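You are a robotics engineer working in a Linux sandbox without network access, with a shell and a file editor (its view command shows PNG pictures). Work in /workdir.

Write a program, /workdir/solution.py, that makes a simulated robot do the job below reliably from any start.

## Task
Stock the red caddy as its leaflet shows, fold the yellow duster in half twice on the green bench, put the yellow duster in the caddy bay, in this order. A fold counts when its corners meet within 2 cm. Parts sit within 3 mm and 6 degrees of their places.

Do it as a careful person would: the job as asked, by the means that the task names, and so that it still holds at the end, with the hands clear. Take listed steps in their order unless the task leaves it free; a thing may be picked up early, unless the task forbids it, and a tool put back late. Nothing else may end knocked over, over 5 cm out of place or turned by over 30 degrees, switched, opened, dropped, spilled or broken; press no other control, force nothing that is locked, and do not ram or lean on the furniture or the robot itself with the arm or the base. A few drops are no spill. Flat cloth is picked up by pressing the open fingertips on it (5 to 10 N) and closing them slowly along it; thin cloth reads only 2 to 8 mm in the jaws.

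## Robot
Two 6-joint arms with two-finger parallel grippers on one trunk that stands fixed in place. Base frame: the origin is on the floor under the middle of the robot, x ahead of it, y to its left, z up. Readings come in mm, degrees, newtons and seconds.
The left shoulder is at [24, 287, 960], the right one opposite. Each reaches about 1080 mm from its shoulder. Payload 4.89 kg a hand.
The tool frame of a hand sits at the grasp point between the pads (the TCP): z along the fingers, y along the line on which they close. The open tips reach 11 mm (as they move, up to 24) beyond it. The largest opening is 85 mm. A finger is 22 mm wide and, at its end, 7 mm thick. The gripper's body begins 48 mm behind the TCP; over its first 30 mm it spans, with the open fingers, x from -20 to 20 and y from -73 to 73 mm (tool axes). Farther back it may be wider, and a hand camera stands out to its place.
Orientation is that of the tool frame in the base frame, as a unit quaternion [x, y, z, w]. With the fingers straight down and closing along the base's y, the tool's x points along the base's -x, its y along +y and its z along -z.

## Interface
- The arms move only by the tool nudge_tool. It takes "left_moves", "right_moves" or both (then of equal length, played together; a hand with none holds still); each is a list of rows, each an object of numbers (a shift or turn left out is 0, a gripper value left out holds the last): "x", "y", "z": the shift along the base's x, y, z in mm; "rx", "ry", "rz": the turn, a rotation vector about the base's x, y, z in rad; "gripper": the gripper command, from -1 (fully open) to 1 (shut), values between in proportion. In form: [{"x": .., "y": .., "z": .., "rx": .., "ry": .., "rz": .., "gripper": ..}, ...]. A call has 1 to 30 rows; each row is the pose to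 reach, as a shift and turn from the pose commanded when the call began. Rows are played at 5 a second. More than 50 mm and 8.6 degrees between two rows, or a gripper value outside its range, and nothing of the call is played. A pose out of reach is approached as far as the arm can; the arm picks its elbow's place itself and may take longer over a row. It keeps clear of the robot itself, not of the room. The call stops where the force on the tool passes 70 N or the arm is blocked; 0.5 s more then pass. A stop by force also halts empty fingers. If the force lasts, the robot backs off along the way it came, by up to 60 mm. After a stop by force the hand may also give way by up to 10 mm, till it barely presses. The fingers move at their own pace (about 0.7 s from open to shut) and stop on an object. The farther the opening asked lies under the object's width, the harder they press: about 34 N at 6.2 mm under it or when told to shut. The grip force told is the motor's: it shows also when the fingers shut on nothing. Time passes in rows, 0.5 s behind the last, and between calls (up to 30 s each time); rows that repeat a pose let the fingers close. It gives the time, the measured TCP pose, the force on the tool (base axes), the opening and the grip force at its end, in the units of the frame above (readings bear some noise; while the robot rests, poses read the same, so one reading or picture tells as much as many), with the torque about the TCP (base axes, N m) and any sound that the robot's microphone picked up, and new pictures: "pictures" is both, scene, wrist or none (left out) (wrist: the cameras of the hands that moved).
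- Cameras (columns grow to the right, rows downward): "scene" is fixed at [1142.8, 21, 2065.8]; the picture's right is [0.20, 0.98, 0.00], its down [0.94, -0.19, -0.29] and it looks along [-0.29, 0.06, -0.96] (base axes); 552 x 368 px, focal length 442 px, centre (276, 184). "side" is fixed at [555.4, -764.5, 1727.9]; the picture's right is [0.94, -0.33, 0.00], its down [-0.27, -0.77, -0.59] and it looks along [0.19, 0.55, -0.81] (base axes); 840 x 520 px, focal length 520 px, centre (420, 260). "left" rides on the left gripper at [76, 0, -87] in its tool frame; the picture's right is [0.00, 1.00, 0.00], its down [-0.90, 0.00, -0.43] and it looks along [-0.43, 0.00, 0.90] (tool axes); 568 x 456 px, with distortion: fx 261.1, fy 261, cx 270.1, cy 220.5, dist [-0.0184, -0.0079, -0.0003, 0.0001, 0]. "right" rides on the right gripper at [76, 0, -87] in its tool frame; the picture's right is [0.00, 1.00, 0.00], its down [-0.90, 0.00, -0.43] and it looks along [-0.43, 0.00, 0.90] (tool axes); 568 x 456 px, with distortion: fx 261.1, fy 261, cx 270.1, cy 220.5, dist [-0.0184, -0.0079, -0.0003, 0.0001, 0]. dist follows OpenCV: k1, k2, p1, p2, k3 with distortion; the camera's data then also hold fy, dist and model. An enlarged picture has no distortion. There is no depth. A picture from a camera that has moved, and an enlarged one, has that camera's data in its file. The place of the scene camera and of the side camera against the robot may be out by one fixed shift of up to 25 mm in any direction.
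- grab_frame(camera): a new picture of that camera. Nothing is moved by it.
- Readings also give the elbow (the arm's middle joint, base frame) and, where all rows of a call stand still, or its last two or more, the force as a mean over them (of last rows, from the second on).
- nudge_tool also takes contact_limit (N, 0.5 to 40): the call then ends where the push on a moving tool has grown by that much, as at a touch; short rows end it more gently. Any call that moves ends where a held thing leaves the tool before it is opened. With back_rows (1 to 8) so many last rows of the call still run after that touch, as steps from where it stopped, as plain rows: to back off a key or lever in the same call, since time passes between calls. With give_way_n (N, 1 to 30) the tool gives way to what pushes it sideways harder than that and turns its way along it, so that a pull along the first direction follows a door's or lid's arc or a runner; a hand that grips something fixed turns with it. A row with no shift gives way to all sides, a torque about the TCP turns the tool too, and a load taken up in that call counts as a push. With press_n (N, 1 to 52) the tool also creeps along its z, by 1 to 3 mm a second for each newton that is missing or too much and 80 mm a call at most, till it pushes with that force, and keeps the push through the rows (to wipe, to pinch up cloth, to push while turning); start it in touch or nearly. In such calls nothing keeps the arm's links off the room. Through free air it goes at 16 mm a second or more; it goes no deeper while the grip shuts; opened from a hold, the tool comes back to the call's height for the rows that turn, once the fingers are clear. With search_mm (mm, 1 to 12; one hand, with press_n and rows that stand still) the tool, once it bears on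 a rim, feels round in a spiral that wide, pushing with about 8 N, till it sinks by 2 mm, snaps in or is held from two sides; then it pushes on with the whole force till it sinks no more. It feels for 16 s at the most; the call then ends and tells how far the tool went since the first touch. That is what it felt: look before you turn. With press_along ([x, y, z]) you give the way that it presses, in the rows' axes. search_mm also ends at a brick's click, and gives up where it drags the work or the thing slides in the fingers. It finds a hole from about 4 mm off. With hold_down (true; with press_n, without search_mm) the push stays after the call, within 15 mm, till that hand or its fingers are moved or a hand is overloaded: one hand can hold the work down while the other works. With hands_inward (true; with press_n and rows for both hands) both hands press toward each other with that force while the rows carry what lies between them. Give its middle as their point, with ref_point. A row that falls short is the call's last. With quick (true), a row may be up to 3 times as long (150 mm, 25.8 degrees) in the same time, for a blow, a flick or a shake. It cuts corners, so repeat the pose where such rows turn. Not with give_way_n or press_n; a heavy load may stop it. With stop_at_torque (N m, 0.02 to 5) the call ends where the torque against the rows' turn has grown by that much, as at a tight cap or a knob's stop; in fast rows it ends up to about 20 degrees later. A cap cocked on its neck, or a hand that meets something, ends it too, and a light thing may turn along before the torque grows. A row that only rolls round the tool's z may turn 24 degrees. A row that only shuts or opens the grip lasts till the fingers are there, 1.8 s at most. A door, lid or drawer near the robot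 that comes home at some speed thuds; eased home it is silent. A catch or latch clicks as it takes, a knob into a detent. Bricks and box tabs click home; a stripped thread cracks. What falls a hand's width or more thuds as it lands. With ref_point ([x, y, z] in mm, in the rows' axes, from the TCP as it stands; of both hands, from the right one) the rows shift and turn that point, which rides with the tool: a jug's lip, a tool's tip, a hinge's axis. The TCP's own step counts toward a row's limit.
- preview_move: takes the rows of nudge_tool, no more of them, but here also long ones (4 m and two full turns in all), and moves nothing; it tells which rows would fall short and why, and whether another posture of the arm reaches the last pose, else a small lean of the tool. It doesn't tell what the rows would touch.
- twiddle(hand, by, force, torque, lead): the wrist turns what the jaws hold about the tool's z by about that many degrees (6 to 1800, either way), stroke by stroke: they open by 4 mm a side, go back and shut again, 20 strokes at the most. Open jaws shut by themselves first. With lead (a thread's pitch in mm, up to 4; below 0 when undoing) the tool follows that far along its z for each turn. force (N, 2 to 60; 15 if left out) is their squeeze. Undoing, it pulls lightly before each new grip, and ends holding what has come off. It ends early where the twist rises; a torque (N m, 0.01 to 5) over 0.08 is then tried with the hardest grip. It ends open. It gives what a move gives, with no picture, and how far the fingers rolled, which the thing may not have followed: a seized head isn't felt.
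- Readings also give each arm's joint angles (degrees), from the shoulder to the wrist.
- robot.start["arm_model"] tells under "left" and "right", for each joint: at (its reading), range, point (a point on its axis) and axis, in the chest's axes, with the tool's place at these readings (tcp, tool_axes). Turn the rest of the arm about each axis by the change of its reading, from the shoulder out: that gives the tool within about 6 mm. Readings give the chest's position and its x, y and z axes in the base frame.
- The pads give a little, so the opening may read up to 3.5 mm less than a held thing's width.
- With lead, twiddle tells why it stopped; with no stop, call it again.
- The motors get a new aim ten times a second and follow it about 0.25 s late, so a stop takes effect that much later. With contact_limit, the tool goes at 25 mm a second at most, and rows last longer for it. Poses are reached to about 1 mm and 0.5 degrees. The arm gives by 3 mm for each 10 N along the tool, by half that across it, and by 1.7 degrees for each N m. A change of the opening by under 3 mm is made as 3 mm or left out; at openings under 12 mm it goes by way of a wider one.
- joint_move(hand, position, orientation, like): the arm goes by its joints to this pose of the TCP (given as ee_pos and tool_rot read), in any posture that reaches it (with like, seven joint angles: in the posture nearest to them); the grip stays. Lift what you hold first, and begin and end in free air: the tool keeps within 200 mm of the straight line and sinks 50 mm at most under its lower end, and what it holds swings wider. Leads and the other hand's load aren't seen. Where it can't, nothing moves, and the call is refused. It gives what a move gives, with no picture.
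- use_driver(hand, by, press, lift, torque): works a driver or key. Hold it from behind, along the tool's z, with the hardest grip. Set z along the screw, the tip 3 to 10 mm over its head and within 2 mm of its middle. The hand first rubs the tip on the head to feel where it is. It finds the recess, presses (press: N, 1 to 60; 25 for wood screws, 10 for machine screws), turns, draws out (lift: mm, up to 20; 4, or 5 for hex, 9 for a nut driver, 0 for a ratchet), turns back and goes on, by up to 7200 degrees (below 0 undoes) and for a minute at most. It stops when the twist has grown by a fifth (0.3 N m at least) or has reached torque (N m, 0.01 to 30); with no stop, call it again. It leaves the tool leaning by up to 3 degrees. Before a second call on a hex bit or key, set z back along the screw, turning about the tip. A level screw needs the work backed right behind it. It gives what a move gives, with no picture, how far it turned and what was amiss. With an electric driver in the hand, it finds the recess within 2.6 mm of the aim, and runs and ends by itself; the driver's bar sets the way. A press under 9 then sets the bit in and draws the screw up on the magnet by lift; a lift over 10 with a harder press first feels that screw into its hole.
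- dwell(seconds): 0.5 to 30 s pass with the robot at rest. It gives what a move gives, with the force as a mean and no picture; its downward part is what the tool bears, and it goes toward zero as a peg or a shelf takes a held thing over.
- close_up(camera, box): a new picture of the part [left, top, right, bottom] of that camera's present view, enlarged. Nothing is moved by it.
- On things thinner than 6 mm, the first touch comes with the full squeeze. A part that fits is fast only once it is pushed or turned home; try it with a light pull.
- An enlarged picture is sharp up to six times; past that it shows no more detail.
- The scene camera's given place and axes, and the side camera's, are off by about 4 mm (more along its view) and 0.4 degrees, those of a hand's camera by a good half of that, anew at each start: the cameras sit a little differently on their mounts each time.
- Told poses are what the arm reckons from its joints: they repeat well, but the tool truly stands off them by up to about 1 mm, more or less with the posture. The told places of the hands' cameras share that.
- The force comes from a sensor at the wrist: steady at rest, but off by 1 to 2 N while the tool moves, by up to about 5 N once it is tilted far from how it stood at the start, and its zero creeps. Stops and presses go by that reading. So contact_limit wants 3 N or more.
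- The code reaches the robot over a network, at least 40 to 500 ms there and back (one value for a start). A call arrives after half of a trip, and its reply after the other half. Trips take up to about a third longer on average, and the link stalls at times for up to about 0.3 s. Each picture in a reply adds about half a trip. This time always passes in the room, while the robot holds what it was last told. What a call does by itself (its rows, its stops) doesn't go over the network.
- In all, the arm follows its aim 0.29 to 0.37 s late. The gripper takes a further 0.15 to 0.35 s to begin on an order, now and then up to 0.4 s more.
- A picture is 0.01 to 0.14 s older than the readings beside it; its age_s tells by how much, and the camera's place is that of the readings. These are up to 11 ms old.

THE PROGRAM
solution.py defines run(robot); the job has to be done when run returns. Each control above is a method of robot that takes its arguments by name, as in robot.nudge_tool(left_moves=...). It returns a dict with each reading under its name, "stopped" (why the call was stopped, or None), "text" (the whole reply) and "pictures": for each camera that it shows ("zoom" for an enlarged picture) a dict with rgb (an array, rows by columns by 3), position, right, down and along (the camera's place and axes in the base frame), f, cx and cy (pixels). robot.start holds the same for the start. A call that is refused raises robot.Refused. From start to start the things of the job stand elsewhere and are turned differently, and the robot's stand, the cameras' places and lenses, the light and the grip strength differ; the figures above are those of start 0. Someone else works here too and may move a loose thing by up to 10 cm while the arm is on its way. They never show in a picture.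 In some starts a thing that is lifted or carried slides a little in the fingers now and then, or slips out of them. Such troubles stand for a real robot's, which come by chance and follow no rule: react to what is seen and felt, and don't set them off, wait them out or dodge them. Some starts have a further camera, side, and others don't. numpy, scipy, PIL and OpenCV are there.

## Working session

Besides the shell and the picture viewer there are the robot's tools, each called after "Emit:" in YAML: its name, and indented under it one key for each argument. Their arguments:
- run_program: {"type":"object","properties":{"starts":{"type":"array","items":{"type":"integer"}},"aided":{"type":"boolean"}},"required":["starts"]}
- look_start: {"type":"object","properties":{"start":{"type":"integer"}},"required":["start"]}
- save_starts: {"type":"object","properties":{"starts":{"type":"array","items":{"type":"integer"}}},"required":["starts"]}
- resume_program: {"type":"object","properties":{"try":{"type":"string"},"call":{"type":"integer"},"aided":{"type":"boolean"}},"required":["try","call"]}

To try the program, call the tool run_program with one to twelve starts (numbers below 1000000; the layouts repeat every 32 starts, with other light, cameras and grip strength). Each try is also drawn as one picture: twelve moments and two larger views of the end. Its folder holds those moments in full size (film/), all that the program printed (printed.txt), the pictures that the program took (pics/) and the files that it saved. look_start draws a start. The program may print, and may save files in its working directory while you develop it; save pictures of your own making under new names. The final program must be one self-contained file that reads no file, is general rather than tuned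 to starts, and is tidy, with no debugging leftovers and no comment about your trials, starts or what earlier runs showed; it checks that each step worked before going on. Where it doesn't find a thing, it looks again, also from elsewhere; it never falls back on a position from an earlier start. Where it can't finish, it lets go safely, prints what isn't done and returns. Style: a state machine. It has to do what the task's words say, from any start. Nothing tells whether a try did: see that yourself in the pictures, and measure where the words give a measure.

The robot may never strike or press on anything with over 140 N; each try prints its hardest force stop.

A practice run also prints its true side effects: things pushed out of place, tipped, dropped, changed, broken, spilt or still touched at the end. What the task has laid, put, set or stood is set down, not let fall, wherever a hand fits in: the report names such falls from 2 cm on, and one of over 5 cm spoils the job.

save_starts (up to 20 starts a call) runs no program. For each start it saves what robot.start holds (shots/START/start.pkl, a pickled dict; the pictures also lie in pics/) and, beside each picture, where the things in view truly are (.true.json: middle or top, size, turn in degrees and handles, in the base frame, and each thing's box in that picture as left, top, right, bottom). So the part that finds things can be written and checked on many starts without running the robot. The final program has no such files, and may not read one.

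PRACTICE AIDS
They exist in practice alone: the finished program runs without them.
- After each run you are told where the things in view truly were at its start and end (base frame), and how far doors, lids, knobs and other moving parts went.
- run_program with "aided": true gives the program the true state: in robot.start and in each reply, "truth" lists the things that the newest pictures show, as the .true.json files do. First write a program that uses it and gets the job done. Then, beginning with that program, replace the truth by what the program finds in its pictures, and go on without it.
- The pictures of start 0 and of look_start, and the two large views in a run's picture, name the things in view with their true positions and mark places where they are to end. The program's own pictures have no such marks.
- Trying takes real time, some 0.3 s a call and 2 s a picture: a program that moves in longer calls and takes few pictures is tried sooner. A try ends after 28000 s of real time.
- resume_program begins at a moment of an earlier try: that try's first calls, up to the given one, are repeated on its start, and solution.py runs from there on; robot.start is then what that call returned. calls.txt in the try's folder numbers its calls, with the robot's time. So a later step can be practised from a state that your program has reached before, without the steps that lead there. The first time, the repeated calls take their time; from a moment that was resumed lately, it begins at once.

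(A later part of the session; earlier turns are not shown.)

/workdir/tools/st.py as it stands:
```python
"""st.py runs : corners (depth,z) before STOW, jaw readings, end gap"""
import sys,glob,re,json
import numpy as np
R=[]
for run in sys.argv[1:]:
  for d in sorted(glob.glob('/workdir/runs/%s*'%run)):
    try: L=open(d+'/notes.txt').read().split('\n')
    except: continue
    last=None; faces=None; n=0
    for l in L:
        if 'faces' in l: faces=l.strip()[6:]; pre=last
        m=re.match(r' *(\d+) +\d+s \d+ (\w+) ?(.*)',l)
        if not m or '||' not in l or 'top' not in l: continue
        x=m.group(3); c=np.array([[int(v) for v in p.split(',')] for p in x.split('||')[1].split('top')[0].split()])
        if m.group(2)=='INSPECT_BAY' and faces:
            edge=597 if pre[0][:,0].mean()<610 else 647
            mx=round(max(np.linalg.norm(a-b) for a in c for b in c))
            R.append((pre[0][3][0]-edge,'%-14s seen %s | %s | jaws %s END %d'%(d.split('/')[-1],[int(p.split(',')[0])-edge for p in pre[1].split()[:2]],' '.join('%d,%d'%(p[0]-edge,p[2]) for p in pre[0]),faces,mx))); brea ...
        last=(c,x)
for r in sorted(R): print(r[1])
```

```bash
cd /workdir; python3 tools/st.py 072; grep -H '!!' runs/072_*/notes.txt | cut -c1-200; grep -A8 'GRASP graph' runs/072_start140/notes.txt | cut -c1-220 | head -40
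```

```text
072_start141   seen [-12, -16] | -17,-7 -14,5 -15,7 -15,-7 | jaws [6.1, 6.5] END 10
072_start142   seen [-13, -14] | -16,-6 -14,6 -16,8 -14,-7 | jaws [4.9, 6.7] END 9
072_start144   seen [-15, -16] | -17,-4 -16,6 -17,8 -14,-4 | jaws [4.4, 5.2] END 9
072_start145   seen [-12, -17] | -17,-4 -14,5 -16,7 -14,-4 | jaws [4.1, 4.8] END 10
072_start150   seen [-13, -18] | -16,-6 -15,4 -17,7 -14,-6 | jaws [4.3, 4.3] END 11
072_start143   seen [-15, -16] | -14,-1 -16,8 -16,9 -13,-2 | jaws [4.3, 6.8] END 8
072_start151   seen [-11, -13] | -16,-1 -13,6 -14,9 -13,-2 | jaws [5.6, 5.2] END 9
072_start179   seen [-12, -14] | -16,-1 -13,6 -15,8 -13,-2 | jaws [4.4, 4.8] END 11
072_start146   seen [-13, -16] | -14,1 -14,7 -16,9 -12,-1 | jaws [4.1, 4.9] END 9
072_start148   seen [-12, -15] | -12,2 -11,6 -12,8 -10,1 | jaws [4.8, 4.4] END 9
072_start149   seen [-13, -16] | -10,2 -15,5 -15,7 -10,0 | jaws [4.0, 6.8] END 9
072_start140   seen [-11, -12] | -12,2 -12,7 -13,9 -8,1 | jaws [4.6, 6.5] END 10
runs/072_start140/notes.txt:  !! Setback stopped in row 15 (right hand): the held thing left the tool; the commanded pose is now the measured one
runs/072_start140/notes.txt:  !! Setback stopped in row 12 (right hand): the held thing left the tool; the commanded pose is now the measured one
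runs/072_start140/notes.txt:  !! Setback the graphite puffer did not go down to its place
runs/072_start148/notes.txt:  !! Setback stopped in row 7 (right hand): the held thing left the tool; the commanded pose is now the measured one
runs/072_start148/notes.txt:  !! Setback stopped in row 18 (right hand): the held thing left the tool; the commanded pose is now the measured one
 406   8s 37 GRASP graph err [0.6 0.4 0. ] tilt 0 axis [0.0, 0.0, 1.0] w 28.5 off [-302.9  229.    -3.4] F [-1.7, -1.1, 3.1]
 415  11s 37 CARRY graph err [0.6 0.4 0. ] tilt 0 axis [0.0, 0.0, 1.0] w 29.3 off [ 0.   0.2 55.1] F [0.2, 0.9, -1.0]
    stop 434.4 ['press_n', 'press_along', 'search_mm'] None
  !! Setback the graphite puffer did not go down to its place
 434  29s 37 LOWER graph err [0.6 0.4 0. ] tilt 0 axis [0.0, 0.0, 1.0] w 28.5 off [-0.5 -4.4 43.9] F [1.1, 1.6, 6.0]
    stop 445.3 ['contact_limit'] row 16 (right hand): the force on the tool changed by as much as was asked; the
 449  17s 37 LET_GO graph err [0.6 0.4 0. ] tilt 0 axis [0.0, 0.0, 1.0] w 41.0 off [-109.9   58.1   94.4] F [0.9, 1.6, -0.4]
    label graphite puffer 0.4
 472  27s 40 SEARCH_NEARBY graph err [ 0.6 -0.2 -0.2] tilt 0 axis [0.0, 0.0, 1.0]
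--
 495  10s 42 GRASP graph err [ 1.3 -0.6 -0.2] tilt 0 axis [0.0, 0.0, 1.0] w 28.9 off [-106.7   74.     0. ] F [-0.2, 1.1, -0.6]
 500   5s 42 CARRY graph err [ 1.3 -0.6 -0.2] tilt 0 axis [0.0, 0.0, 1.0] w 28.9 off [-0.3  0.1 54.8] F [-0.4, 1.3, -0.5]
    stop 510.7 ['press_n', 'press_along', 'search_mm'] row 3 (right hand): it sank and bears again, or is held from two sides; the com
 511  16s 42 LOWER graph err [ 1.3 -0.6 -0.2] tilt 0 axis [0.0, 0.0, 1.0] w 28.9 off [-3.2  0.1  0. ] F [0.0, 1.1, 0.6]
 514   5s 43 RELEASE graph err [ 2.  -0.4 -0.2] tilt 0 axis [0.0, 0.0, 1.0]
 525   9s 44 INSPECT_RACK 
 537   9s 47 SEARCH_DUSTER 655,325 678,71 969,73 946,364 hd 4.4 292 x 273 fill 1.02 || 652,326,1 673,69,1 966,69,1 945,364,1 top 31 | 295 293 | 258 296 406 401
    corner [654.5 327.3] guess [654.7 325. ] err [2.5 1.3] 652,326,1 673,69,1 966,69,1 945,364,1 top 31 | 295 293 | 258 296 406 401 [42.2, 42.6]
    corner [674.9  70.6] guess [677.6  71.3] err [1.9 1.6] 652,326,1 673,69,1 966,69,1 945,364,1 top 31 | 295 293 | 258 296 406 401 [42.2, 42.6]
```

Emit:
run_program:
  starts: [152,153,154,155,156,157,158,159]
  aided: true

```text
start 152: the program ran to its end; ended at 561 s after 207 calls; force stops 0; side effects: none; picture: runs/073_start152/film.png
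truly, at the start (base frame, mm): oil dropper middle [668.0, -235.0, 791.0], turned -11.0 degrees; thread locker middle [662.0, -332.0, 775.0], turned 86.0 degrees; grease pot middle [658.0, -26.0, 767.0], turned 49.0 degrees; sealant stick middle [726.0, -342.0, 777.0], turned 13.0 degrees; leak tester middle [731.0, 51.0, 787.0], turned -91.0 degrees; graphite puffer middle [619.0, 217.0, 778.0], turned -159.0 degrees; yellow duster middle [848.0, 255.0, 742.0], its own corners [[690.0, 376.0, 741.0], [710.0, 118.0, 741.0], [1005.0, 118.0, 741.0], [984.0, 413.0, 741.0]], 94% lying open; green bench top [946.0, 160.0, 740.0], turned -90.0 degrees; caddy bay top [823.0, -140.0, 744.0], turned -90.0 degrees; red caddy middle [856.0, -140.0, 753.0], turned -90.0 degrees
truly, at the end (base frame, mm): oil dropper middle [965.0, -16.0, 795.0], turned -163.0 degrees; thread locker middle [965.0, -61.0, 779.0], turned -11.0 degrees; grease pot middle [965.0, -111.0, 771.0], turned -95.0 degrees; sealant stick middle [965.0, -164.0, 781.0], turned -75.0 degrees; leak tester middle [966.0, -212.0, 791.0], turned -75.0 degrees; graphite puffer middle [965.0, -265.0, 782.0], turned -143.0 degrees; yellow duster middle [813.0, -140.0, 747.0], its own corners [[739.0, -73.0, 746.0], [744.0, -68.0, 750.0], [742.0, -74.0, 753.0], [741.0, -72.0, 745.0]], 27% lying open; green bench top [946.0, 160.0, 740.0], turned -90.0 degrees; caddy bay top [823.0, -140.0, 744.0], turned -90.0 degrees
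The job is done.

start 153: the program ran to its end; ended at 466 s after 195 calls; force stops 0; side effects: none; picture: runs/073_start153/film.png
truly, at the start (base frame, mm): oil dropper middle [630.0, -527.0, 791.0], turned 49.0 degrees; thread locker middle [764.0, -83.0, 775.0], turned -167.0 degrees; grease pot middle [653.0, -307.0, 767.0], turned -75.0 degrees; sealant stick middle [669.0, -372.0, 777.0], turned -87.0 degrees; leak tester middle [648.0, -125.0, 787.0], turned 58.0 degrees; graphite puffer middle [762.0, -510.0, 778.0], turned 136.0 degrees; yellow duster middle [817.0, 187.0, 742.0], its own corners [[650.0, 296.0, 741.0], [690.0, 40.0, 741.0], [984.0, 62.0, 741.0], [940.0, 355.0, 741.0]], 94% lying open; green bench top [946.0, 10.0, 740.0], turned -90.0 degrees; caddy bay top [823.0, -290.0, 744.0], turned -90.0 degrees; red caddy middle [856.0, -290.0, 753.0], turned -90.0 degrees
truly, at the end (base frame, mm): oil dropper middle [966.0, -166.0, 795.0], turned -79.0 degrees; thread locker middle [965.0, -211.0, 779.0], turned -118.0 degrees; grease pot middle [965.0, -261.0, 771.0], turned 108.0 degrees; sealant stick middle [965.0, -312.0, 781.0], turned 41.0 degrees; leak tester middle [965.0, -363.0, 791.0], turned -78.0 degrees; graphite puffer middle [964.0, -416.0, 782.0], turned 48.0 degrees; yellow duster middle [810.0, -248.0, 748.0], its own corners [[735.0, -182.0, 746.0], [741.0, -174.0, 749.0], [741.0, -177.0, 751.0], [738.0, -182.0, 745.0]], 27% lying open; green bench top [946.0, 10.0, 740.0], turned -90.0 degrees; caddy bay top [823.0, -290.0, 744.0], turned -90.0 degrees
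The job is done.

start 154: the program ran to its end; ended at 540 s after 210 calls; force stops 0; side effects: none; picture: runs/073_start154/film.png
truly, at the start (base frame, mm): oil dropper middle [702.0, -403.0, 791.0], turned 31.0 degrees; thread locker middle [804.0, -499.0, 775.0], turned 57.0 degrees; grease pot middle [708.0, -336.0, 767.0], turned 89.0 degrees; sealant stick middle [775.0, -65.0, 777.0], turned -83.0 degrees; leak tester middle [681.0, -123.0, 787.0], turned 40.0 degrees; graphite puffer middle [863.0, -53.0, 778.0], turned 72.0 degrees; yellow duster middle [849.0, 144.0, 742.0], its own corners [[671.0, 232.0, 741.0], [741.0, -17.0, 741.0], [1029.0, 40.0, 741.0], [951.0, 325.0, 741.0]], 94% lying open; green bench top [996.0, 10.0, 740.0], turned -90.0 degrees; caddy bay top [874.0, -290.0, 744.0], turned -90.0 degrees
truly, at the end (base frame, mm): oil dropper middle [1015.0, -165.0, 795.0], turned -64.0 degrees; thread locker middle [1015.0, -211.0, 779.0], turned -31.0 degrees; grease pot middle [1015.0, -260.0, 771.0], turned -31.0 degrees; sealant stick middle [1014.0, -312.0, 781.0], turned -50.0 degrees; leak tester middle [1015.0, -362.0, 791.0], turned -93.0 degrees; graphite puffer middle [1015.0, -414.0, 782.0], turned 96.0 degrees; yellow duster middle [863.0, -248.0, 748.0], its own corners [[792.0, -181.0, 747.0], [792.0, -174.0, 751.0], [791.0, -176.0, 752.0], [792.0, -181.0, 745.0]], 27% lying open; green bench top [996.0, 10.0, 740.0], turned -90.0 degrees; caddy bay top [874.0, -290.0, 744.0], turned -90.0 degrees
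CARRY: stopped in row 29 (right hand): the held thing left the tool; the commanded pose is now the measured one
The job is done.

start 155: the program ran to its end; ended at 835 s after 299 calls; force stops 0; side effects: none; picture: runs/073_start155/film.png
truly, at the start (base frame, mm): oil dropper middle [796.0, -290.0, 791.0], turned 132.0 degrees; thread locker middle [704.0, -111.0, 775.0], turned -34.0 degrees; grease pot middle [715.0, 23.0, 767.0], turned -84.0 degrees; sealant stick middle [681.0, -178.0, 777.0], turned 81.0 degrees; leak tester middle [852.0, 136.0, 787.0], turned -69.0 degrees; graphite puffer middle [755.0, 95.0, 778.0], turned 126.0 degrees; yellow duster middle [848.0, 339.0, 742.0], its own corners [[669.0, 426.0, 741.0], [741.0, 177.0, 741.0], [1029.0, 236.0, 741.0], [949.0, 521.0, 741.0]], 94% lying open; green bench top [996.0, 210.0, 740.0], turned -90.0 degrees; caddy bay top [873.0, -90.0, 744.0], turned -90.0 degrees
truly, at the end (base frame, mm): oil dropper middle [1015.0, 35.0, 795.0], turned 150.0 degrees; thread locker middle [1014.0, -10.0, 779.0], turned -173.0 degrees; grease pot middle [1015.0, -60.0, 771.0], turned -71.0 degrees; sealant stick middle [1015.0, -112.0, 781.0], turned -38.0 degrees; leak tester middle [1015.0, -161.0, 791.0], turned -53.0 degrees; graphite puffer middle [1014.0, -215.0, 782.0], turned 177.0 degrees; yellow duster middle [863.0, -92.0, 748.0], its own corners [[791.0, -25.0, 747.0], [792.0, -18.0, 750.0], [789.0, -24.0, 753.0], [792.0, -24.0, 745.0]], 27% lying open; green bench top [996.0, 210.0, 740.0], turned -90.0 degrees; caddy bay top [873.0, -90.0, 744.0], turned -90.0 degrees
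LOWER: the oil dropper did not go down to its place
CARRY: stopped in row 6 (right hand): the held thing left the tool; the commanded pose is now the measured one
CARRY: stopped in row 6 (right hand): the held thing left the tool; the commanded pose is now the measured one
CARRY: stopped in row 6 (right hand): the held thing left the tool; the commanded pose is now the measured one
LOWER: the graphite puffer did not go down to its place
The job is done.

start 156: the program ran to its end; ended at 523 s after 196 calls; force stops 0; side effects: none; picture: runs/073_start156/film.png
truly, at the start (base frame, mm): oil dropper middle [655.0, -237.0, 791.0], turned -102.0 degrees; thread locker middle [732.0, 19.0, 775.0], turned -135.0 degrees; grease pot middle [700.0, -402.0, 767.0], turned -53.0 degrees; sealant stick middle [621.0, -85.0, 777.0], turned 128.0 degrees; leak tester middle [803.0, 10.0, 787.0], turned -120.0 degrees; graphite puffer middle [679.0, -111.0, 778.0], turned -11.0 degrees; yellow duster middle [796.0, 262.0, 742.0], its own corners [[647.0, 393.0, 741.0], [649.0, 135.0, 741.0], [943.0, 114.0, 741.0], [942.0, 410.0, 741.0]], 93% lying open; green bench top [946.0, 110.0, 740.0], turned -90.0 degrees; caddy bay top [823.0, -190.0, 744.0], turned -90.0 degrees; red caddy middle [856.0, -190.0, 753.0], turned -90.0 degrees
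truly, at the end (base frame, mm): oil dropper middle [965.0, -67.0, 795.0], turned 66.0 degrees; thread locker middle [965.0, -112.0, 779.0], turned -103.0 degrees; grease pot middle [965.0, -160.0, 771.0], turned -173.0 degrees; sealant stick middle [964.0, -212.0, 781.0], turned 24.0 degrees; leak tester middle [964.0, -263.0, 791.0], turned -104.0 degrees; graphite puffer middle [964.0, -315.0, 782.0], turned -131.0 degrees; yellow duster middle [811.0, -191.0, 748.0], its own corners [[739.0, -122.0, 746.0], [743.0, -117.0, 750.0], [743.0, -121.0, 753.0], [738.0, -124.0, 745.0]], 27% lying open; green bench top [946.0, 110.0, 740.0], turned -90.0 degrees; caddy bay top [823.0, -190.0, 744.0], turned -90.0 degrees
The job is done.

start 157: the program ran to its end; ended at 606 s after 198 calls; force stops 0; side effects: none; picture: runs/073_start157/film.png
truly, at the start (base frame, mm): oil dropper middle [769.0, -383.0, 791.0], turned 23.0 degrees; thread locker middle [670.0, -32.0, 775.0], turned -161.0 degrees; grease pot middle [717.0, -191.0, 767.0], turned -85.0 degrees; sealant stick middle [689.0, -341.0, 777.0], turned 48.0 degrees; leak tester middle [766.0, 28.0, 787.0], turned -100.0 degrees; graphite puffer middle [689.0, -92.0, 778.0], turned 52.0 degrees; yellow duster middle [886.0, 244.0, 742.0], its own corners [[776.0, 410.0, 741.0], [712.0, 159.0, 741.0], [990.0, 64.0, 741.0], [1065.0, 350.0, 741.0]], 94% lying open; green bench top [996.0, 110.0, 740.0], turned -90.0 degrees; caddy bay top [873.0, -190.0, 744.0], turned -90.0 degrees
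truly, at the end (base frame, mm): oil dropper middle [1013.0, -66.0, 795.0], turned -113.0 degrees; thread locker middle [1014.0, -110.0, 779.0], turned 47.0 degrees; grease pot middle [1013.0, -161.0, 771.0], turned 136.0 degrees; sealant stick middle [1013.0, -213.0, 781.0], turned -55.0 degrees; leak tester middle [1014.0, -263.0, 791.0], turned -84.0 degrees; graphite puffer middle [1013.0, -317.0, 782.0], turned -75.0 degrees; yellow duster middle [862.0, -176.0, 748.0], its own corners [[787.0, -111.0, 746.0], [793.0, -103.0, 749.0], [791.0, -107.0, 751.0], [789.0, -109.0, 745.0]], 27% lying open; green bench top [996.0, 110.0, 740.0], turned -90.0 degrees; caddy bay top [872.0, -191.0, 744.0], turned -90.0 degrees
The job is done.

start 158: the program ran to its end; ended at 678 s after 243 calls; force stops 0; side effects: none; picture: runs/073_start158/film.png
truly, at the start (base frame, mm): oil dropper middle [845.0, -476.0, 791.0], turned -111.0 degrees; thread locker middle [729.0, -495.0, 775.0], turned 123.0 degrees; grease pot middle [696.0, -189.0, 767.0], turned -119.0 degrees; sealant stick middle [688.0, -267.0, 777.0], turned -73.0 degrees; leak tester middle [713.0, -104.0, 787.0], turned -49.0 degrees; graphite puffer middle [861.0, -36.0, 778.0], turned -90.0 degrees; yellow duster middle [884.0, 212.0, 742.0], its own corners [[761.0, 369.0, 741.0], [717.0, 114.0, 741.0], [1002.0, 41.0, 741.0], [1055.0, 331.0, 741.0]], 94% lying open; green bench top [996.0, 60.0, 740.0], turned -90.0 degrees; caddy bay top [874.0, -240.0, 744.0], turned -90.0 degrees
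truly, at the end (base frame, mm): oil dropper middle [1013.0, -115.0, 795.0], turned -105.0 degrees; thread locker middle [1014.0, -159.0, 779.0], turned 27.0 degrees; grease pot middle [1013.0, -208.0, 771.0], turned -119.0 degrees; sealant stick middle [1013.0, -261.0, 781.0], turned 173.0 degrees; leak tester middle [1013.0, -310.0, 791.0], turned -132.0 degrees; graphite puffer middle [1013.0, -364.0, 782.0], turned -58.0 degrees; yellow duster middle [864.0, -194.0, 748.0], its own corners [[792.0, -125.0, 747.0], [796.0, -120.0, 750.0], [795.0, -126.0, 752.0], [792.0, -125.0, 745.0]], 27% lying open; green bench top [996.0, 60.0, 740.0], turned -90.0 degrees; caddy bay top [871.0, -238.0, 744.0], turned -90.0 degrees
CARRY: stopped in row 8 (right hand): the held thing left the tool; the commanded pose is now the measured one
LOWER: the leak tester did not go down to its place
The job is done.

start 159: the program ran to its end; ended at 565 s after 214 calls; force stops 0; side effects: none; picture: runs/073_start159/film.png
truly, at the start (base frame, mm): oil dropper middle [702.0, -93.0, 791.0], turned 49.0 degrees; thread locker middle [717.0, 16.0, 775.0], turned -10.0 degrees; grease pot middle [692.0, -188.0, 767.0], turned -64.0 degrees; sealant stick middle [704.0, -420.0, 777.0], turned -9.0 degrees; leak tester middle [823.0, 13.0, 787.0], turned -40.0 degrees; graphite puffer middle [673.0, -30.0, 778.0], turned -131.0 degrees; yellow duster middle [812.0, 277.0, 742.0], its own corners [[653.0, 397.0, 741.0], [675.0, 139.0, 741.0], [970.0, 141.0, 741.0], [947.0, 436.0, 741.0]], 94% lying open; green bench top [996.0, 110.0, 740.0], turned -90.0 degrees; caddy bay top [873.0, -190.0, 744.0], turned -90.0 degrees; red caddy middle [906.0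, -190.0, 753.0], turned -90.0 degrees
truly, at the end (base frame, mm): oil dropper middle [1015.0, -67.0, 795.0], turned -80.0 degrees; thread locker middle [1015.0, -111.0, 779.0], turned -108.0 degrees; grease pot middle [1016.0, -161.0, 771.0], turned 153.0 degrees; sealant stick middle [1015.0, -213.0, 781.0], turned -105.0 degrees; leak tester middle [1015.0, -263.0, 791.0], turned -24.0 degrees; graphite puffer middle [1015.0, -316.0, 782.0], turned 101.0 degrees; yellow duster middle [864.0, -177.0, 748.0], its own corners [[790.0, -107.0, 747.0], [794.0, -104.0, 750.0], [794.0, -108.0, 753.0], [793.0, -108.0, 745.0]], 27% lying open; green bench top [996.0, 110.0, 740.0], turned -90.0 degrees; caddy bay top [874.0, -191.0, 744.0], turned -90.0 degrees
LOWER: the oil dropper did not go down to its place
The job is done.
```

```bash
cd /workdir; python3 tools/st.py 073; cut -c1-230 runs/073_start155/notes.txt | head -75
```

```text
073_start152   seen [-14, -17] | -16,-3 -14,6 -17,9 -14,-3 | jaws [4.8, 5.3] END 8
073_start153   seen [-12, -16] | -16,-7 -15,4 -15,6 -14,-7 | jaws [4.2, 5.3] END 10
073_start156   seen [-13, -16] | -16,-3 -14,5 -15,7 -14,-4 | jaws [6.0, 6.0] END 10
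073_start157   seen [-12, -15] | -16,-6 -14,4 -16,6 -14,-6 | jaws [4.3, 4.8] END 10
073_start154   seen [-12, -15] | -15,0 -16,5 -16,7 -13,-1 | jaws [4.3, 5.0] END 9
073_start159   seen [-14, -16] | -16,-2 -14,7 -15,9 -13,-2 | jaws [4.4, 4.8] END 8
073_start155   seen [-14, -15] | -14,1 -13,5 -17,8 -12,0 | jaws [4.6, 4.9] END 9
073_start158   seen [-11, -14] | -15,0 -12,6 -13,9 -11,0 | jaws [4.9, 4.9] END 8
   3  11s 3 FIND_CADDY 
  44  40s 9 SURVEY caddy [873.4 -89.6   0. ] bench [ 647.4 -388.6] 0.0 mounts [ 0.1 -0.2 -1.3 -0.1  0.1  0.1] [-0.8 -1.4  0.6  0.4  0.   0.1] gre 1.3 lea 1.8 oil 0.3 gra 1.3 sea 0.3 thr 1.5
  60  16s 10 HOVER oil d err [0.3 1.3 0. ] tilt 0 axis [0.0, 0.0, 1.0] right (42, 52, 6.0, 20.0) score 9.4
  72   8s 11 GRASP oil d err [0.3 1.3 0. ] tilt 0 axis [0.0, 0.0, 1.0] w 33.8 off [-218.2 -321.9   -3.4] F [-1.7, 0.3, 1.2]
  84  11s 11 CARRY oil d err [0.3 1.3 0. ] tilt 0 axis [0.0, 0.0, 1.0] w 33.4 off [-0.2 -0.2 54.3] F [-1.4, 0.6, 1.0]
    stop 104.6 ['press_n', 'press_along', 'search_mm'] None
  !! Setback the oil dropper did not go down to its place
 105  23s 11 LOWER oil d err [0.3 1.3 0. ] tilt 0 axis [0.0, 0.0, 1.0] w 33.4 off [-0.5  1.2 13.6] F [-0.2, -3.8, 9.6]
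    stop 114.9 ['contact_limit'] row 11 (right hand): the force on the tool changed by as much as was asked; the
 119  16s 11 LET_GO oil d err [0.3 1.3 0. ] tilt 0 axis [0.0, 0.0, 1.0] w 46.4 off [-107.2  -51.7   99.1] F [-1.2, -0.1, 1.3]
    label oil dropper 1.0
 144  26s 14 SEARCH_NEARBY oil d err [-0.7  1.1 -0.2] tilt 0 axis [0.0, 0.0, 1.0]
 156   7s 15 HOVER oil d err [-0.4  1.3 -0.2] tilt 0 axis [0.0, 0.0, 1.0] right (42, 52, 6.0, 20.0) score 9.5
 168   8s 16 GRASP oil d err [-0.4  1.3 -0.2] tilt 0 axis [0.0, 0.0, 1.0] w 33.8 off [-107.8  -52.5   -0.2] F [-0.9, 0.4, 1.0]
 175   7s 16 CARRY oil d err [-0.4  1.3 -0.2] tilt 0 axis [0.0, 0.0, 1.0] w 33.8 off [-0.1 -0.7 54.7] F [-1.9, 0.5, 1.1]
 179   4s 16 LOWER oil d err [-0.4  1.3 -0.2] tilt 0 axis [0.0, 0.0, 1.0] w 33.8 off [-0.5 -0.1  0. ] F [-1.7, 0.0, 5.5]
 183   4s 17 RELEASE oil d err [-0.5 -0.5 -0.2] tilt 0 axis [0.0, 0.0, 1.0]
 192   7s 18 HOVER threa err [-1.3  0.6  0. ] tilt 0 axis [0.0, 0.0, 1.0] right (36, 45, 13.0, 20.0) score -0.4
 203   8s 19 GRASP threa err [-1.3  0.6  0. ] tilt 0 axis [0.0, 0.0, 1.0] w 18.6 off [-298.   -95.    -3.4] F [2.6, 0.4, -0.1]
 210   6s 19 CARRY threa err [-1.3  0.6  0. ] tilt 0 axis [0.0, 0.0, 1.0] w 18.6 off [-0.1  0.3 54.9] F [-1.7, 0.2, 1.1]
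 214   5s 19 LOWER threa err [-1.3  0.6  0. ] tilt 0 axis [0.0, 0.0, 1.0] w 18.6 off [-0.1  0.1  1.1] F [-0.8, 0.6, 2.1]
 218   5s 20 RELEASE threa err [ 0.5  0.5 -0.2] tilt 0 axis [0.0, 0.0, 1.0]
 223   5s 21 HOVER greas err [0.1 1.4 0.5] tilt 0 axis [0.0, 0.0, 1.0] right (42, 46, 6.0, 20.0) score 11.5
 230   5s 22 GRASP greas err [0.1 1.4 0.5] tilt 0 axis [0.0, 0.0, 1.0] w 46.7 off [-300.1   84.    -3.9] F [-1.4, 0.4, 1.9]
    stop 232.6 [] row 6 (right hand): the held thing left the tool; the commanded pose is now the
  !! Setback stopped in row 6 (right hand): the held thing left the tool; the commanded pose is now the measured one
 233   2s 22 CARRY greas err [0.1 1.4 0.5] tilt 0 axis [0.0, 0.0, 1.0] w 0.0 off [-261.9   73.8   56.4] F [-1.5, 0.3, 1.5]
 236   3s 22 LET_GO greas err [0.1 1.4 0.5] tilt 0 axis [0.0, 0.0, 1.0] w 60.0 off [-262.3   73.2  105.7] F [-1.2, 0.1, 1.6]
    label grease pot 0.38
 262  22s 25 SEARCH_NEARBY greas err [-0.1  0.5  0.5] tilt 0 axis [0.0, 0.0, 1.0]
 272   7s 26 HOVER greas err [-0.1  0.8  0.5] tilt 0 axis [0.0, 0.0, 1.0] right (42, 46, 6.0, 20.0) score 11.5
 279   6s 27 GRASP greas err [-0.1  0.8  0.5] tilt 0 axis [0.0, 0.0, 1.0] w 46.4 off [-298.9   92.5   -3.7] F [-1.4, -0.1, 1.8]
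    stop 281.4 [] row 6 (right hand): the held thing left the tool; the commanded pose is now the
  !! Setback stopped in row 6 (right hand): the held thing left the tool; the commanded pose is now the measured one
 281   2s 27 CARRY greas err [-0.1  0.8  0.5] tilt 0 axis [0.0, 0.0, 1.0] w 6.1 off [-260.8   81.1   56.5] F [-1.8, -0.1, 1.7]
 285   2s 27 LET_GO greas err [-0.1  0.8  0.5] tilt 0 axis [0.0, 0.0, 1.0] w 60.4 off [-260.5   80.9  105.6] F [-1.8, 0.2, 1.2]
    label grease pot 0.39
 310  27s 30 SEARCH_NEARBY greas err [-0.1  0.6  0.5] tilt 0 axis [0.0, 0.0, 1.0]
 322   8s 31 HOVER greas err [0.2 0.9 0.5] tilt 0 axis [0.0, 0.0, 1.0] right (42, 46, 6.0, 20.0) score 11.5
 333   8s 32 GRASP greas err [0.2 0.9 0.5] tilt 0 axis [0.0, 0.0, 1.0] w 46.7 off [-296.3   93.6   -4. ] F [-1.7, 0.4, 4.5]
    stop 335.3 [] row 6 (right hand): the held thing left the tool; the commanded pose is now the
  !! Setback stopped in row 6 (right hand): the held thing left the tool; the commanded pose is now the measured one
 335   2s 32 CARRY greas err [0.2 0.9 0.5] tilt 0 axis [0.0, 0.0, 1.0] w 7.2 off [-255.2   81.1   57. ] F [-1.2, -0.2, 2.3]
 339   2s 32 LET_GO greas err [0.2 0.9 0.5] tilt 0 axis [0.0, 0.0, 1.0] w 60.8 off [-255.1   81.1  105.9] F [-1.5, 0.1, 1.8]
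    label grease pot 0.3
 365  26s 35 SEARCH_NEARBY greas err [0.4 1.  0.5] tilt 0 axis [0.0, 0.0, 1.0]
 377   9s 36 HOVER greas err [0.6 1.1 0.5] tilt 0 axis [0.0, 0.0, 1.0] right (42, 46, 6.0, 20.0) score 11.5
 388   8s 37 GRASP greas err [0.6 1.1 0.5] tilt 0 axis [0.0, 0.0, 1.0] w 46.4 off [-290.9   93.8   -4.3] F [-1.6, 0.6, 2.1]
 398   8s 37 CARRY greas err [0.6 1.1 0.5] tilt 0 axis [0.0, 0.0, 1.0] w 46.4 off [-0.4  0.6 54.7] F [-1.6, 0.0, 1.2]
 402   4s 37 LOWER greas err [0.6 1.1 0.5] tilt 0 axis [0.0, 0.0, 1.0] w 46.4 off [ 0.2  0.2 -0.3] F [-0.9, 0.6, 2.7]
 405   4s 38 RELEASE greas err [-0.4  0.5  0.3] tilt 0 axis [0.0, 0.0, 1.0]
 414   8s 39 HOVER seala err [-0.  -0.3  0.5] tilt 0 axis [0.0, 0.0, 1.0] right (42, 64, 13.0, 20.0) score 8.9
 425   8s 40 GRASP seala err [-0.  -0.3  0.5] tilt 0 axis [0.0, 0.0, 1.0] w 23.6 off [-321.1  -59.9   -4. ] F [2.9, 0.7, 0.5]
 435  11s 40 CARRY seala err [-0.  -0.3  0.5] tilt 0 axis [0.0, 0.0, 1.0] w 23.6 off [ 0.2  0.6 55.1] F [-1.0, 0.6, 1.2]
 439   5s 40 LOWER seala err [-0.  -0.3  0.5] tilt 0 axis [0.0, 0.0, 1.0] w 23.6 off [-0.   0.3 -0.2] F [-1.0, 0.6, 3.1]
 442   5s 41 RELEASE seala err [-0.4  0.5  0.3] tilt 0 axis [0.0, 0.0, 1.0]
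 448   6s 42 HOVER leak  err [-0.3  1.3  0. ] tilt 0 axis [0.0, 0.0, 1.0] right (36, 52, 6.0, 20.0) score 12.2
 460   8s 43 GRASP leak  err [-0.3  1.3  0. ] tilt 0 axis [0.0, 0.0, 1.0] w 39.9 off [-163.9  298.9   -3.7] F [-1.3, 0.9, 1.5]
 467   7s 43 CARRY leak  err [-0.3  1.3  0. ] tilt 0 axis [0.0, 0.0, 1.0] w 39.9 off [ 0.1  0.  55.2] F [-1.7, 0.5, 1.0]
 471   4s 43 LOWER leak  err [-0.3  1.3  0. ] tilt 0 axis [0.0, 0.0, 1.0] w 39.9 off [0.4 0.3 0.5] F [-0.9, 0.1, 2.6]
 474   4s 44 RELEASE leak  err [-0.4 -0.5 -0.2] tilt 0 axis [0.0, 0.0, 1.0]
 481   6s 45 HOVER graph err [-0.4  0.5  0. ] tilt 0 axis [0.0, 0.0, 1.0] right (30, 58, 13.0, 20.0) score 10.9
 491   8s 46 GRASP graph err [-0.4  0.5  0. ] tilt 0 axis [0.0, 0.0, 1.0] w 28.9 off [-261.1  311.    -4.2] F [-1.8, -0.1, 1.4]
 502  12s 46 CARRY graph err [-0.4  0.5  0. ] tilt 0 axis [0.0, 0.0, 1.0] w 28.5 off [-0.2  0.1 55.2] F [-1.1, 0.0, 0.8]
    stop 523.3 ['press_n', 'press_along', 'search_mm'] None
  !! Setback the graphite puffer did not go down to its place
 523  28s 46 LOWER graph err [-0.4  0.5  0. ] tilt 0 axis [0.0, 0.0, 1.0] w 28.5 off [ 0.1 -3.1 14.4] F [1.9, 4.1, 8.3]
    stop 533.8 ['contact_limit'] row 10 (right hand): the force on the tool changed by as much as was asked; the
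 538  13s 46 LET_GO graph err [-0.4  0.5  0. ] tilt 0 axis [0.0, 0.0, 1.0] w 40.7 off [-107.7   60.7   87.8] F [-1.0, 0.4, 1.0]
    label graphite puffer 0.05
 562  26s 49 SEARCH_NEARBY graph err [-0.3  0.4 -0.2] tilt 0 axis [0.0, 0.0, 1.0]
 575   8s 50 HOVER graph err [-0.4  0.6 -0.2] tilt 0 axis [0.0, 0.0, 1.0] right (30, 58, 13.0, 20.0) score 11.0
 586   8s 51 GRASP graph err [-0.4  0.6 -0.2] tilt 0 axis [0.0, 0.0, 1.0] w 28.9 off [-108.5   65.3   -0.2] F [-1.5, 0.0, 1.2]
 593   6s 51 CARRY graph err [-0.4  0.6 -0.2] tilt 0 axis [0.0, 0.0, 1.0] w 28.9 off [-0.5  0.4 55. ] F [-1.5, -0.4, 0.9]
 598   3s 51 LOWER graph err [-0.4  0.6 -0.2] tilt 0 axis [0.0, 0.0, 1.0] w 28.9 off [-0.   0.1 -0.2] F [-1.0, 0.1, 2.6]
```

```bash
cd /workdir; grep -h -A2 "search_mm" runs/0[4-7]*/notes.txt | grep -v '^--' | grep -E "LOWER|search_mm" | paste - - | sed -E 's/ +stop [0-9.]+ \[[^]]*\]//; s/err .* w / w /' | cut -c1-200
```

```text
 row 3 (right hand): it sank and bears again, or is held from two sides; the com	  81   5s 11 LOWER oil d  w 33.5 off [-0.4  0.4  0.4] F [-0.3, 0.9, 0.8]
 row 3 (right hand): it sank and bears again, or is held from two sides; the com	 332  11s 32 LOWER threa  w 18.9 off [-2.3 -0.7  0.2] F [0.1, 1.0, -0.5]
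 row 3 (right hand): it sank and bears again, or is held from two sides; the com	 596  10s 57 LOWER leak   w 40.0 off [-5.7 -1.2 25.8] F [-1.0, -0.5, -0.3]
 row 3 (right hand): it sank and bears again, or is held from two sides; the com	 383  11s 37 LOWER greas  w 46.4 off [-2.4 -0.2 26.4] F [1.8, 0.6, 0.8]
 row 3 (right hand): it sank and bears again, or is held from two sides; the com	 605  24s 61 LOWER leak   w 39.6 off [ 4.7  4.  23.3] F [-0.1, -0.7, -1.3]
 None	 210  30s 19 LOWER oil d  w 33.5 off [-3.  -2.1  0. ] F [-1.9, 1.6, 9.0]
 row 3 (right hand): it sank and bears again, or is held from two sides; the com	 192  19s 19 LOWER oil d  w 33.3 off [-2.8 -1.7  0.1] F [0.2, 1.9, 0.9]
 None	 329  29s 30 LOWER greas  w 46.8 off [-0.4 -0.1  0.9] F [-0.6, -6.2, 7.5]
 None	 442  29s 38 LOWER seala  w 23.7 off [ 4.2  0.8 13.8] F [-13.0, -0.3, 8.5]
 row 3 (right hand): it sank and bears again, or is held from two sides; the com	 228  12s 23 LOWER threa  w 18.3 off [2.8 1.7 0.6] F [-0.6, 0.3, 0.7]
 row 3 (right hand): it sank and bears again, or is held from two sides; the com	 163  13s 18 LOWER threa  w 18.3 off [ 1.   2.4 -0.4] F [1.0, 0.0, 2.6]
 row 3 (right hand): it sank and bears again, or is held from two sides; the com	 150  16s 15 LOWER oil d  w 33.1 off [3.1 1.8 0.7] F [0.3, 0.3, 1.5]
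 row 3 (right hand): it sank and bears again, or is held from two sides; the com	 237  14s 23 LOWER threa  w 18.8 off [1.6 2.8 1.2] F [0.6, 1.5, 1.8]
 row 3 (right hand): it sank and bears again, or is held from two sides; the com	 127  15s 14 LOWER threa  w 18.9 off [3.  1.5 0.1] F [-0.4, 1.1, 0.5]
 row 3 (right hand): it sank and bears again, or is held from two sides; the com	 124  19s 14 LOWER threa  w 18.4 off [ 2.   4.7 -0.1] F [0.1, -0.4, 0.3]
 None	 108  40s 11 LOWER oil d  w 33.6 off [-1.4  0.2  0.2] F [-5.1, -3.1, 6.5]
 row 3 (right hand): it sank and bears again, or is held from two sides; the com	 146  12s 14 LOWER threa  w 18.4 off [-2.2 -1.3  0.2] F [-0.6, -1.3, 0.8]
 row 3 (right hand): it sank and bears again, or is held from two sides; the com	 212  14s 20 LOWER seala  w 23.6 off [ 0.2 -0.9 -0.7] F [-0.9, -1.3, 0.3]
 row 3 (right hand): it sank and bears again, or is held from two sides; the com	 296  24s 26 LOWER graph  w 28.3 off [-2.1 -3.1 -0.2] F [0.0, -0.5, 0.5]
 row 3 (right hand): it sank and bears again, or is held from two sides; the com	 266  16s 26 LOWER graph  w 28.8 off [-2.4 -1.9  0.4] F [1.5, 1.0, 2.0]
 None	 294  26s 33 LOWER graph  w 28.4 off [ 1.5  2.7 15.3] F [-2.6, -4.1, 9.5]
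 None	 175  23s 17 LOWER oil d  w 33.6 off [ 1.3 -1.5  0.7] F [3.9, -1.6, 6.6]
 row 3 (right hand): it sank and bears again, or is held from two sides; the com	  89  10s 11 LOWER oil d  w 33.5 off [-2.4 -1.4  0.8] F [0.1, -0.4, -1.6]
 row 3 (right hand): it sank and bears again, or is held from two sides; the com	 194  12s 20 LOWER threa  w 18.8 off [2.  3.  0.2] F [-1.5, 1.0, -0.4]
 None	 120  18s 11 LOWER oil d  w 33.5 off [ 1.5  1.4 13.4] F [-11.9, -3.3, 6.2]
 None	 210  20s 16 LOWER oil d  w 33.2 off [ 1.7  3.  23.7] F [4.6, 0.5, 6.3]
 None	 209  23s 23 LOWER leak   w 39.2 off [-2.4 -0.6 27.5] F [0.8, -1.1, 6.8]
 row 3 (right hand): it sank and bears again, or is held from two sides; the com	  94  10s 11 LOWER oil d  w 34.1 off [-3.2 -0.6  1. ] F [-1.2, 0.9, -1.4]
 row 3 (right hand): it sank and bears again, or is held from two sides; the com	 101  13s 11 LOWER oil d  w 33.1 off [-2.5 -1.1  3.5] F [0.5, 2.9, 2.6]
 row 3 (right hand): it sank and bears again, or is held from two sides; the com	 100   7s 11 LOWER oil d  w 34.0 off [0.3 0.2 0.7] F [-0.6, 0.4, 0.9]
 None	 200  25s 20 LOWER seala  w 23.5 off [-1.2 -1.6  0. ] F [-1.9, -1.8, 8.0]
 None	 139  24s 14 LOWER threa  w 18.4 off [ 1.1 -0.5  0.7] F [-0.4, 4.5, 7.9]
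 None	 429  26s 37 LOWER graph  w 28.6 off [-0.7  2.4 12.7] F [0.8, -7.1, 7.2]
 None	 167  24s 17 LOWER greas  w 46.3 off [-2.8 -0.1  0.6] F [5.3, -1.9, 6.6]
 row 3 (right hand): it sank and bears again, or is held from two sides; the com	 200   8s 20 LOWER seala  w 23.7 off [-0.8 -0.   0.7] F [-0.7, 0.1, 1.6]
 row 3 (right hand): it sank and bears again, or is held from two sides; the com	 139  11s 14 LOWER threa  w 18.8 off [0.9 3.3 0.3] F [-1.9, -0.3, 1.7]
 row 3 (right hand): it sank and bears again, or is held from two sides; the com	 126   6s 14 LOWER threa  w 18.7 off [-0.1  1.2  0.6] F [-1.1, 0.6, 0.9]
 None	 161  18s 17 LOWER greas  w 47.7 off [ 0.5  0.2 16.4] F [1.0, 1.8, 6.0]
 row 3 (right hand): it sank and bears again, or is held from two sides; the com	 124  10s 14 LOWER threa  w 18.9 off [ 2.  -0.7  0. ] F [-2.7, -2.4, 1.1]
 row 3 (right hand): it sank and bears again, or is held from two sides; the com	 108  15s 11 LOWER oil d  w 33.3 off [ 3.2  1.1 -0.1] F [0.3, -1.6, 2.1]
 row 3 (right hand): it sank and bears again, or is held from two sides; the com	 183  10s 17 LOWER greas  w 46.9 off [1.9 0.8 1.1] F [-0.6, -1.0, 1.4]
 row 3 (right hand): it sank and bears again, or is held from two sides; the com	 160  12s 17 LOWER greas  w 46.7 off [2.2 1.5 1.5] F [-2.4, -0.6, 0.3]
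 None	 318  28s 28 LOWER greas  w 47.1 off [-1.6  1.6  1. ] F [-1.6, -5.1, 7.9]
 None	 434  29s 37 LOWER graph  w 28.5 off [-0.5 -4.4 43.9] F [1.1, 1.6, 6.0]
 row 3 (right hand): it sank and bears again, or is held from two sides; the com	 511  16s 42 LOWER graph  w 28.9 off [-3.2  0.1  0. ] F [0.0, 1.1, 0.6]
 row 3 (right hand): it sank and bears again, or is held from two sides; the com	 103  14s 11 LOWER oil d  w 34.1 off [-3.  -1.2  0.5] F [0.1, -0.4, 0.8]
 row 3 (right hand): it sank and bears again, or is held from two sides; the com	 180  10s 17 LOWER greas  w 46.8 off [-0.3 -0.5 -0.2] F [-0.5, -0.2, 2.8]
 None	 264  30s 23 LOWER leak   w 39.1 off [-0.  -0.8  3.8] F [-5.8, -1.3, 9.6]
 row 3 (right hand): it sank and bears again, or is held from two sides; the com	 310  18s 26 LOWER graph  w 28.5 off [-2.  -3.6 -0.2] F [0.1, 0.2, 1.5]
 None	 105  23s 11 LOWER oil d  w 33.4 off [-0.5  1.2 13.6] F [-0.2, -3.8, 9.6]
 None	 523  28s 46 LOWER graph  w 28.5 off [ 0.1 -3.1 14.4] F [1.9, 4.1, 8.3]
 None	 207  25s 17 LOWER greas  w 47.3 off [-3.6 -1.7  0.3] F [11.5, 0.4, 8.7]
 None	 265  29s 20 LOWER seala  w 23.5 off [-4.7 -3.4  0.5] F [4.2, -2.4, 7.9]
 row 3 (right hand): it sank and bears again, or is held from two sides; the com	 309   8s 23 LOWER leak   w 39.1 off [-0.4  0.   0.8] F [-0.5, -1.1, 3.3]
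 row 3 (right hand): it sank and bears again, or is held from two sides; the com	 355  18s 26 LOWER graph  w 28.3 off [-4.3 -2.   0.7] F [-0.7, 0.0, 3.6]
 None	 321  30s 28 LOWER leak   w 39.2 off [-3.1  3.3 12.8] F [4.8, -10.6, 6.2]
 None	 100  25s 11 LOWER oil d  w 33.2 off [ 5.5 -0.7 31.2] F [-5.5, 7.6, 6.3]
```

```bash
cd /workdir; cut -c1-200 runs/073_start158/notes.txt | grep -n -E "LOWER|caddy|LET_GO|stop|RELEASE|SURVEY"; echo; cut -c1-200 runs/073_start157/notes.txt | grep -n -E "LOWER|caddy|LET_GO|stop|RELEASE|SURVEY"
```

```text
2:  54  68s 9 SURVEY caddy [ 874.4 -240.1    0. ] bench [ 648.4 -539.1] -0.0 mounts [ 3.6 -0.6 -0.1 -0.  -0.1  0.1] [ 1.5  0.2 -1.6 -0.  -0.   0.1] gre 1.1 lea 0.7 oil 1.8 gra 0.6 sea 1.0 thr 0.7
5:    stop 84.2 [] row 8 (right hand): the held thing left the tool; the commanded pose is now the
6:  !! Setback stopped in row 8 (right hand): the held thing left the tool; the commanded pose is now the measured one
8:  88   3s 11 LET_GO oil d err [ 1.3 -0.5  0. ] tilt 0 axis [0.0, 0.0, 1.0] w 46.4 off [-147.7 -285.1  104.9] F [-0.8, 1.2, -1.6]
14: 152   3s 16 LOWER oil d err [0.8 0.6 0. ] tilt 0 axis [0.0, 0.0, 1.0] w 34.0 off [ 0.4 -0.1  1.3] F [-1.4, 0.8, 1.1]
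15: 156   4s 17 RELEASE oil d err [ 0.5  1.  -0.2] tilt 0 axis [0.0, 0.0, 1.0]
19: 192   4s 19 LOWER threa err [-0.1  0.8  0. ] tilt 0 axis [0.0, 0.0, 1.0] w 18.7 off [-0.1  0.3  0.4] F [-2.0, 1.4, 1.0]
20: 196   5s 20 RELEASE threa err [ 0.5  1.  -0.2] tilt 0 axis [0.0, 0.0, 1.0]
24: 226   4s 22 LOWER greas err [1.  0.5 0.5] tilt 0 axis [0.0, 0.0, 1.0] w 46.8 off [0.1 0.1 1.1] F [-2.0, 0.4, 0.7]
25: 230   5s 23 RELEASE greas err [0.5 0.  0.3] tilt 0 axis [0.0, 0.0, 1.0]
29: 264   4s 25 LOWER seala err [-0.1 -0.3  0.5] tilt 0 axis [0.0, 0.0, 1.0] w 23.6 off [-0.2 -0.2  0.5] F [-1.8, 1.2, 1.6]
30: 268   4s 26 RELEASE seala err [0.6 1.  0.3] tilt 0 axis [0.0, 0.0, 1.0]
34:    stop 320.6 ['press_n', 'press_along', 'search_mm'] None
36: 321  30s 28 LOWER leak  err [0.4 0.2 0. ] tilt 0 axis [0.0, 0.0, 1.0] w 39.2 off [-3.1  3.3 12.8] F [4.8, -10.6, 6.2]
38:    stop 330.4 ['contact_limit'] row 10 (right hand): the force on the tool changed by as much as was asked; the
39: 334  14s 28 LET_GO leak  err [0.4 0.2 0. ] tilt 0 axis [0.0, 0.0, 1.0] w 52.4 off [-109.8    4.3  100.7] F [-1.9, 0.9, -0.6]
41:  !! caddy now [ 872.3 -237.7   -0.2]
46: 397   5s 33 LOWER leak  err [-0.1  0.  -0.2] tilt 0 axis [0.0, 0.0, 1.0] w 39.2 off [0.5 0.5 0.8] F [-2.4, 1.1, 0.5]
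47: 401   5s 34 RELEASE leak  err [ 0.2 -0.2 -0.2] tilt 0 axis [0.0, 0.0, 1.0]
51: 434   4s 36 LOWER graph err [ 0.6 -0.3  0. ] tilt 0 axis [0.0, 0.0, 1.0] w 28.4 off [ 0.1 -0.4  0.2] F [-1.7, 0.4, 0.9]
52: 437   4s 37 RELEASE graph err [ 0.   0.8 -0.2] tilt 0 axis [0.0, 0.0, 1.0]

2:  56  69s 9 SURVEY caddy [ 874.  -190.     0.1] bench [ 647. -489.] -0.0 mounts [-0.5  0.1  2.4 -0.2 -0.1 -0. ] [-0.7 -2.  -1.2 -0.1  0.  -0.1] gre 0.8 lea 1.9 oil 0.9 gra 0.2 sea 1.2 thr 1.1
6: 104   4s 11 LOWER oil d err [-0.5  1.5  0. ] tilt 0 axis [0.0, 0.0, 1.0] w 33.6 off [-0.1  0.2 -0.3] F [-1.3, -1.0, 8.6]
7: 108   5s 12 RELEASE oil d err [ 1.   0.3 -0.2] tilt 0 axis [0.0, 0.0, 1.0]
11: 149   3s 14 LOWER threa err [-1.4 -0.1  0. ] tilt 0 axis [0.0, 0.0, 1.0] w 18.7 off [0.1 0.4 0.2] F [-0.4, -0.7, 3.8]
12: 153   4s 15 RELEASE threa err [ 0.1 -0.7 -0.2] tilt 0 axis [0.0, 0.0, 1.0]
16:    stop 207.4 ['press_n', 'press_along', 'search_mm'] None
17: 207  25s 17 LOWER greas err [-0.5  0.8  0.5] tilt 0 axis [0.0, 0.0, 1.0] w 47.3 off [-3.6 -1.7  0.3] F [11.5, 0.4, 8.7]
18: 213   7s 18 RELEASE greas err [2.2 1.3 0.3] tilt 0 axis [0.0, 0.0, 1.0]
22:    stop 265.4 ['press_n', 'press_along', 'search_mm'] None
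23: 265  29s 20 LOWER seala err [-0.4  1.1  0.5] tilt 0 axis [0.0, 0.0, 1.0] w 23.5 off [-4.7 -3.4  0.5] F [4.2, -2.4, 7.9]
24: 270   6s 21 RELEASE seala err [2.3 1.3 0.3] tilt 0 axis [0.0, 0.0, 1.0]
28:    stop 308.9 ['press_n', 'press_along', 'search_mm'] row 3 (right hand): it sank and bears again, or is held from two sides; the com
29: 309   8s 23 LOWER leak  err [0.2 0.2 0. ] tilt 0 axis [0.0, 0.0, 1.0] w 39.1 off [-0.4  0.   0.8] F [-0.5, -1.1, 3.3]
30: 313   5s 24 RELEASE leak  err [ 0.4  1.3 -0.2] tilt 0 axis [0.0, 0.0, 1.0]
34:    stop 354.6 ['press_n', 'press_along', 'search_mm'] row 3 (right hand): it sank and bears again, or is held from two sides; the com
35: 355  18s 26 LOWER graph err [-0.4  0.4  0. ] tilt 0 axis [0.0, 0.0, 1.0] w 28.3 off [-4.3 -2.   0.7] F [-0.7, 0.0, 3.6]
36: 358   5s 27 RELEASE graph err [ 2.5  2.3 -0.2] tilt 0 axis [0.0, 0.0, 1.0]
```

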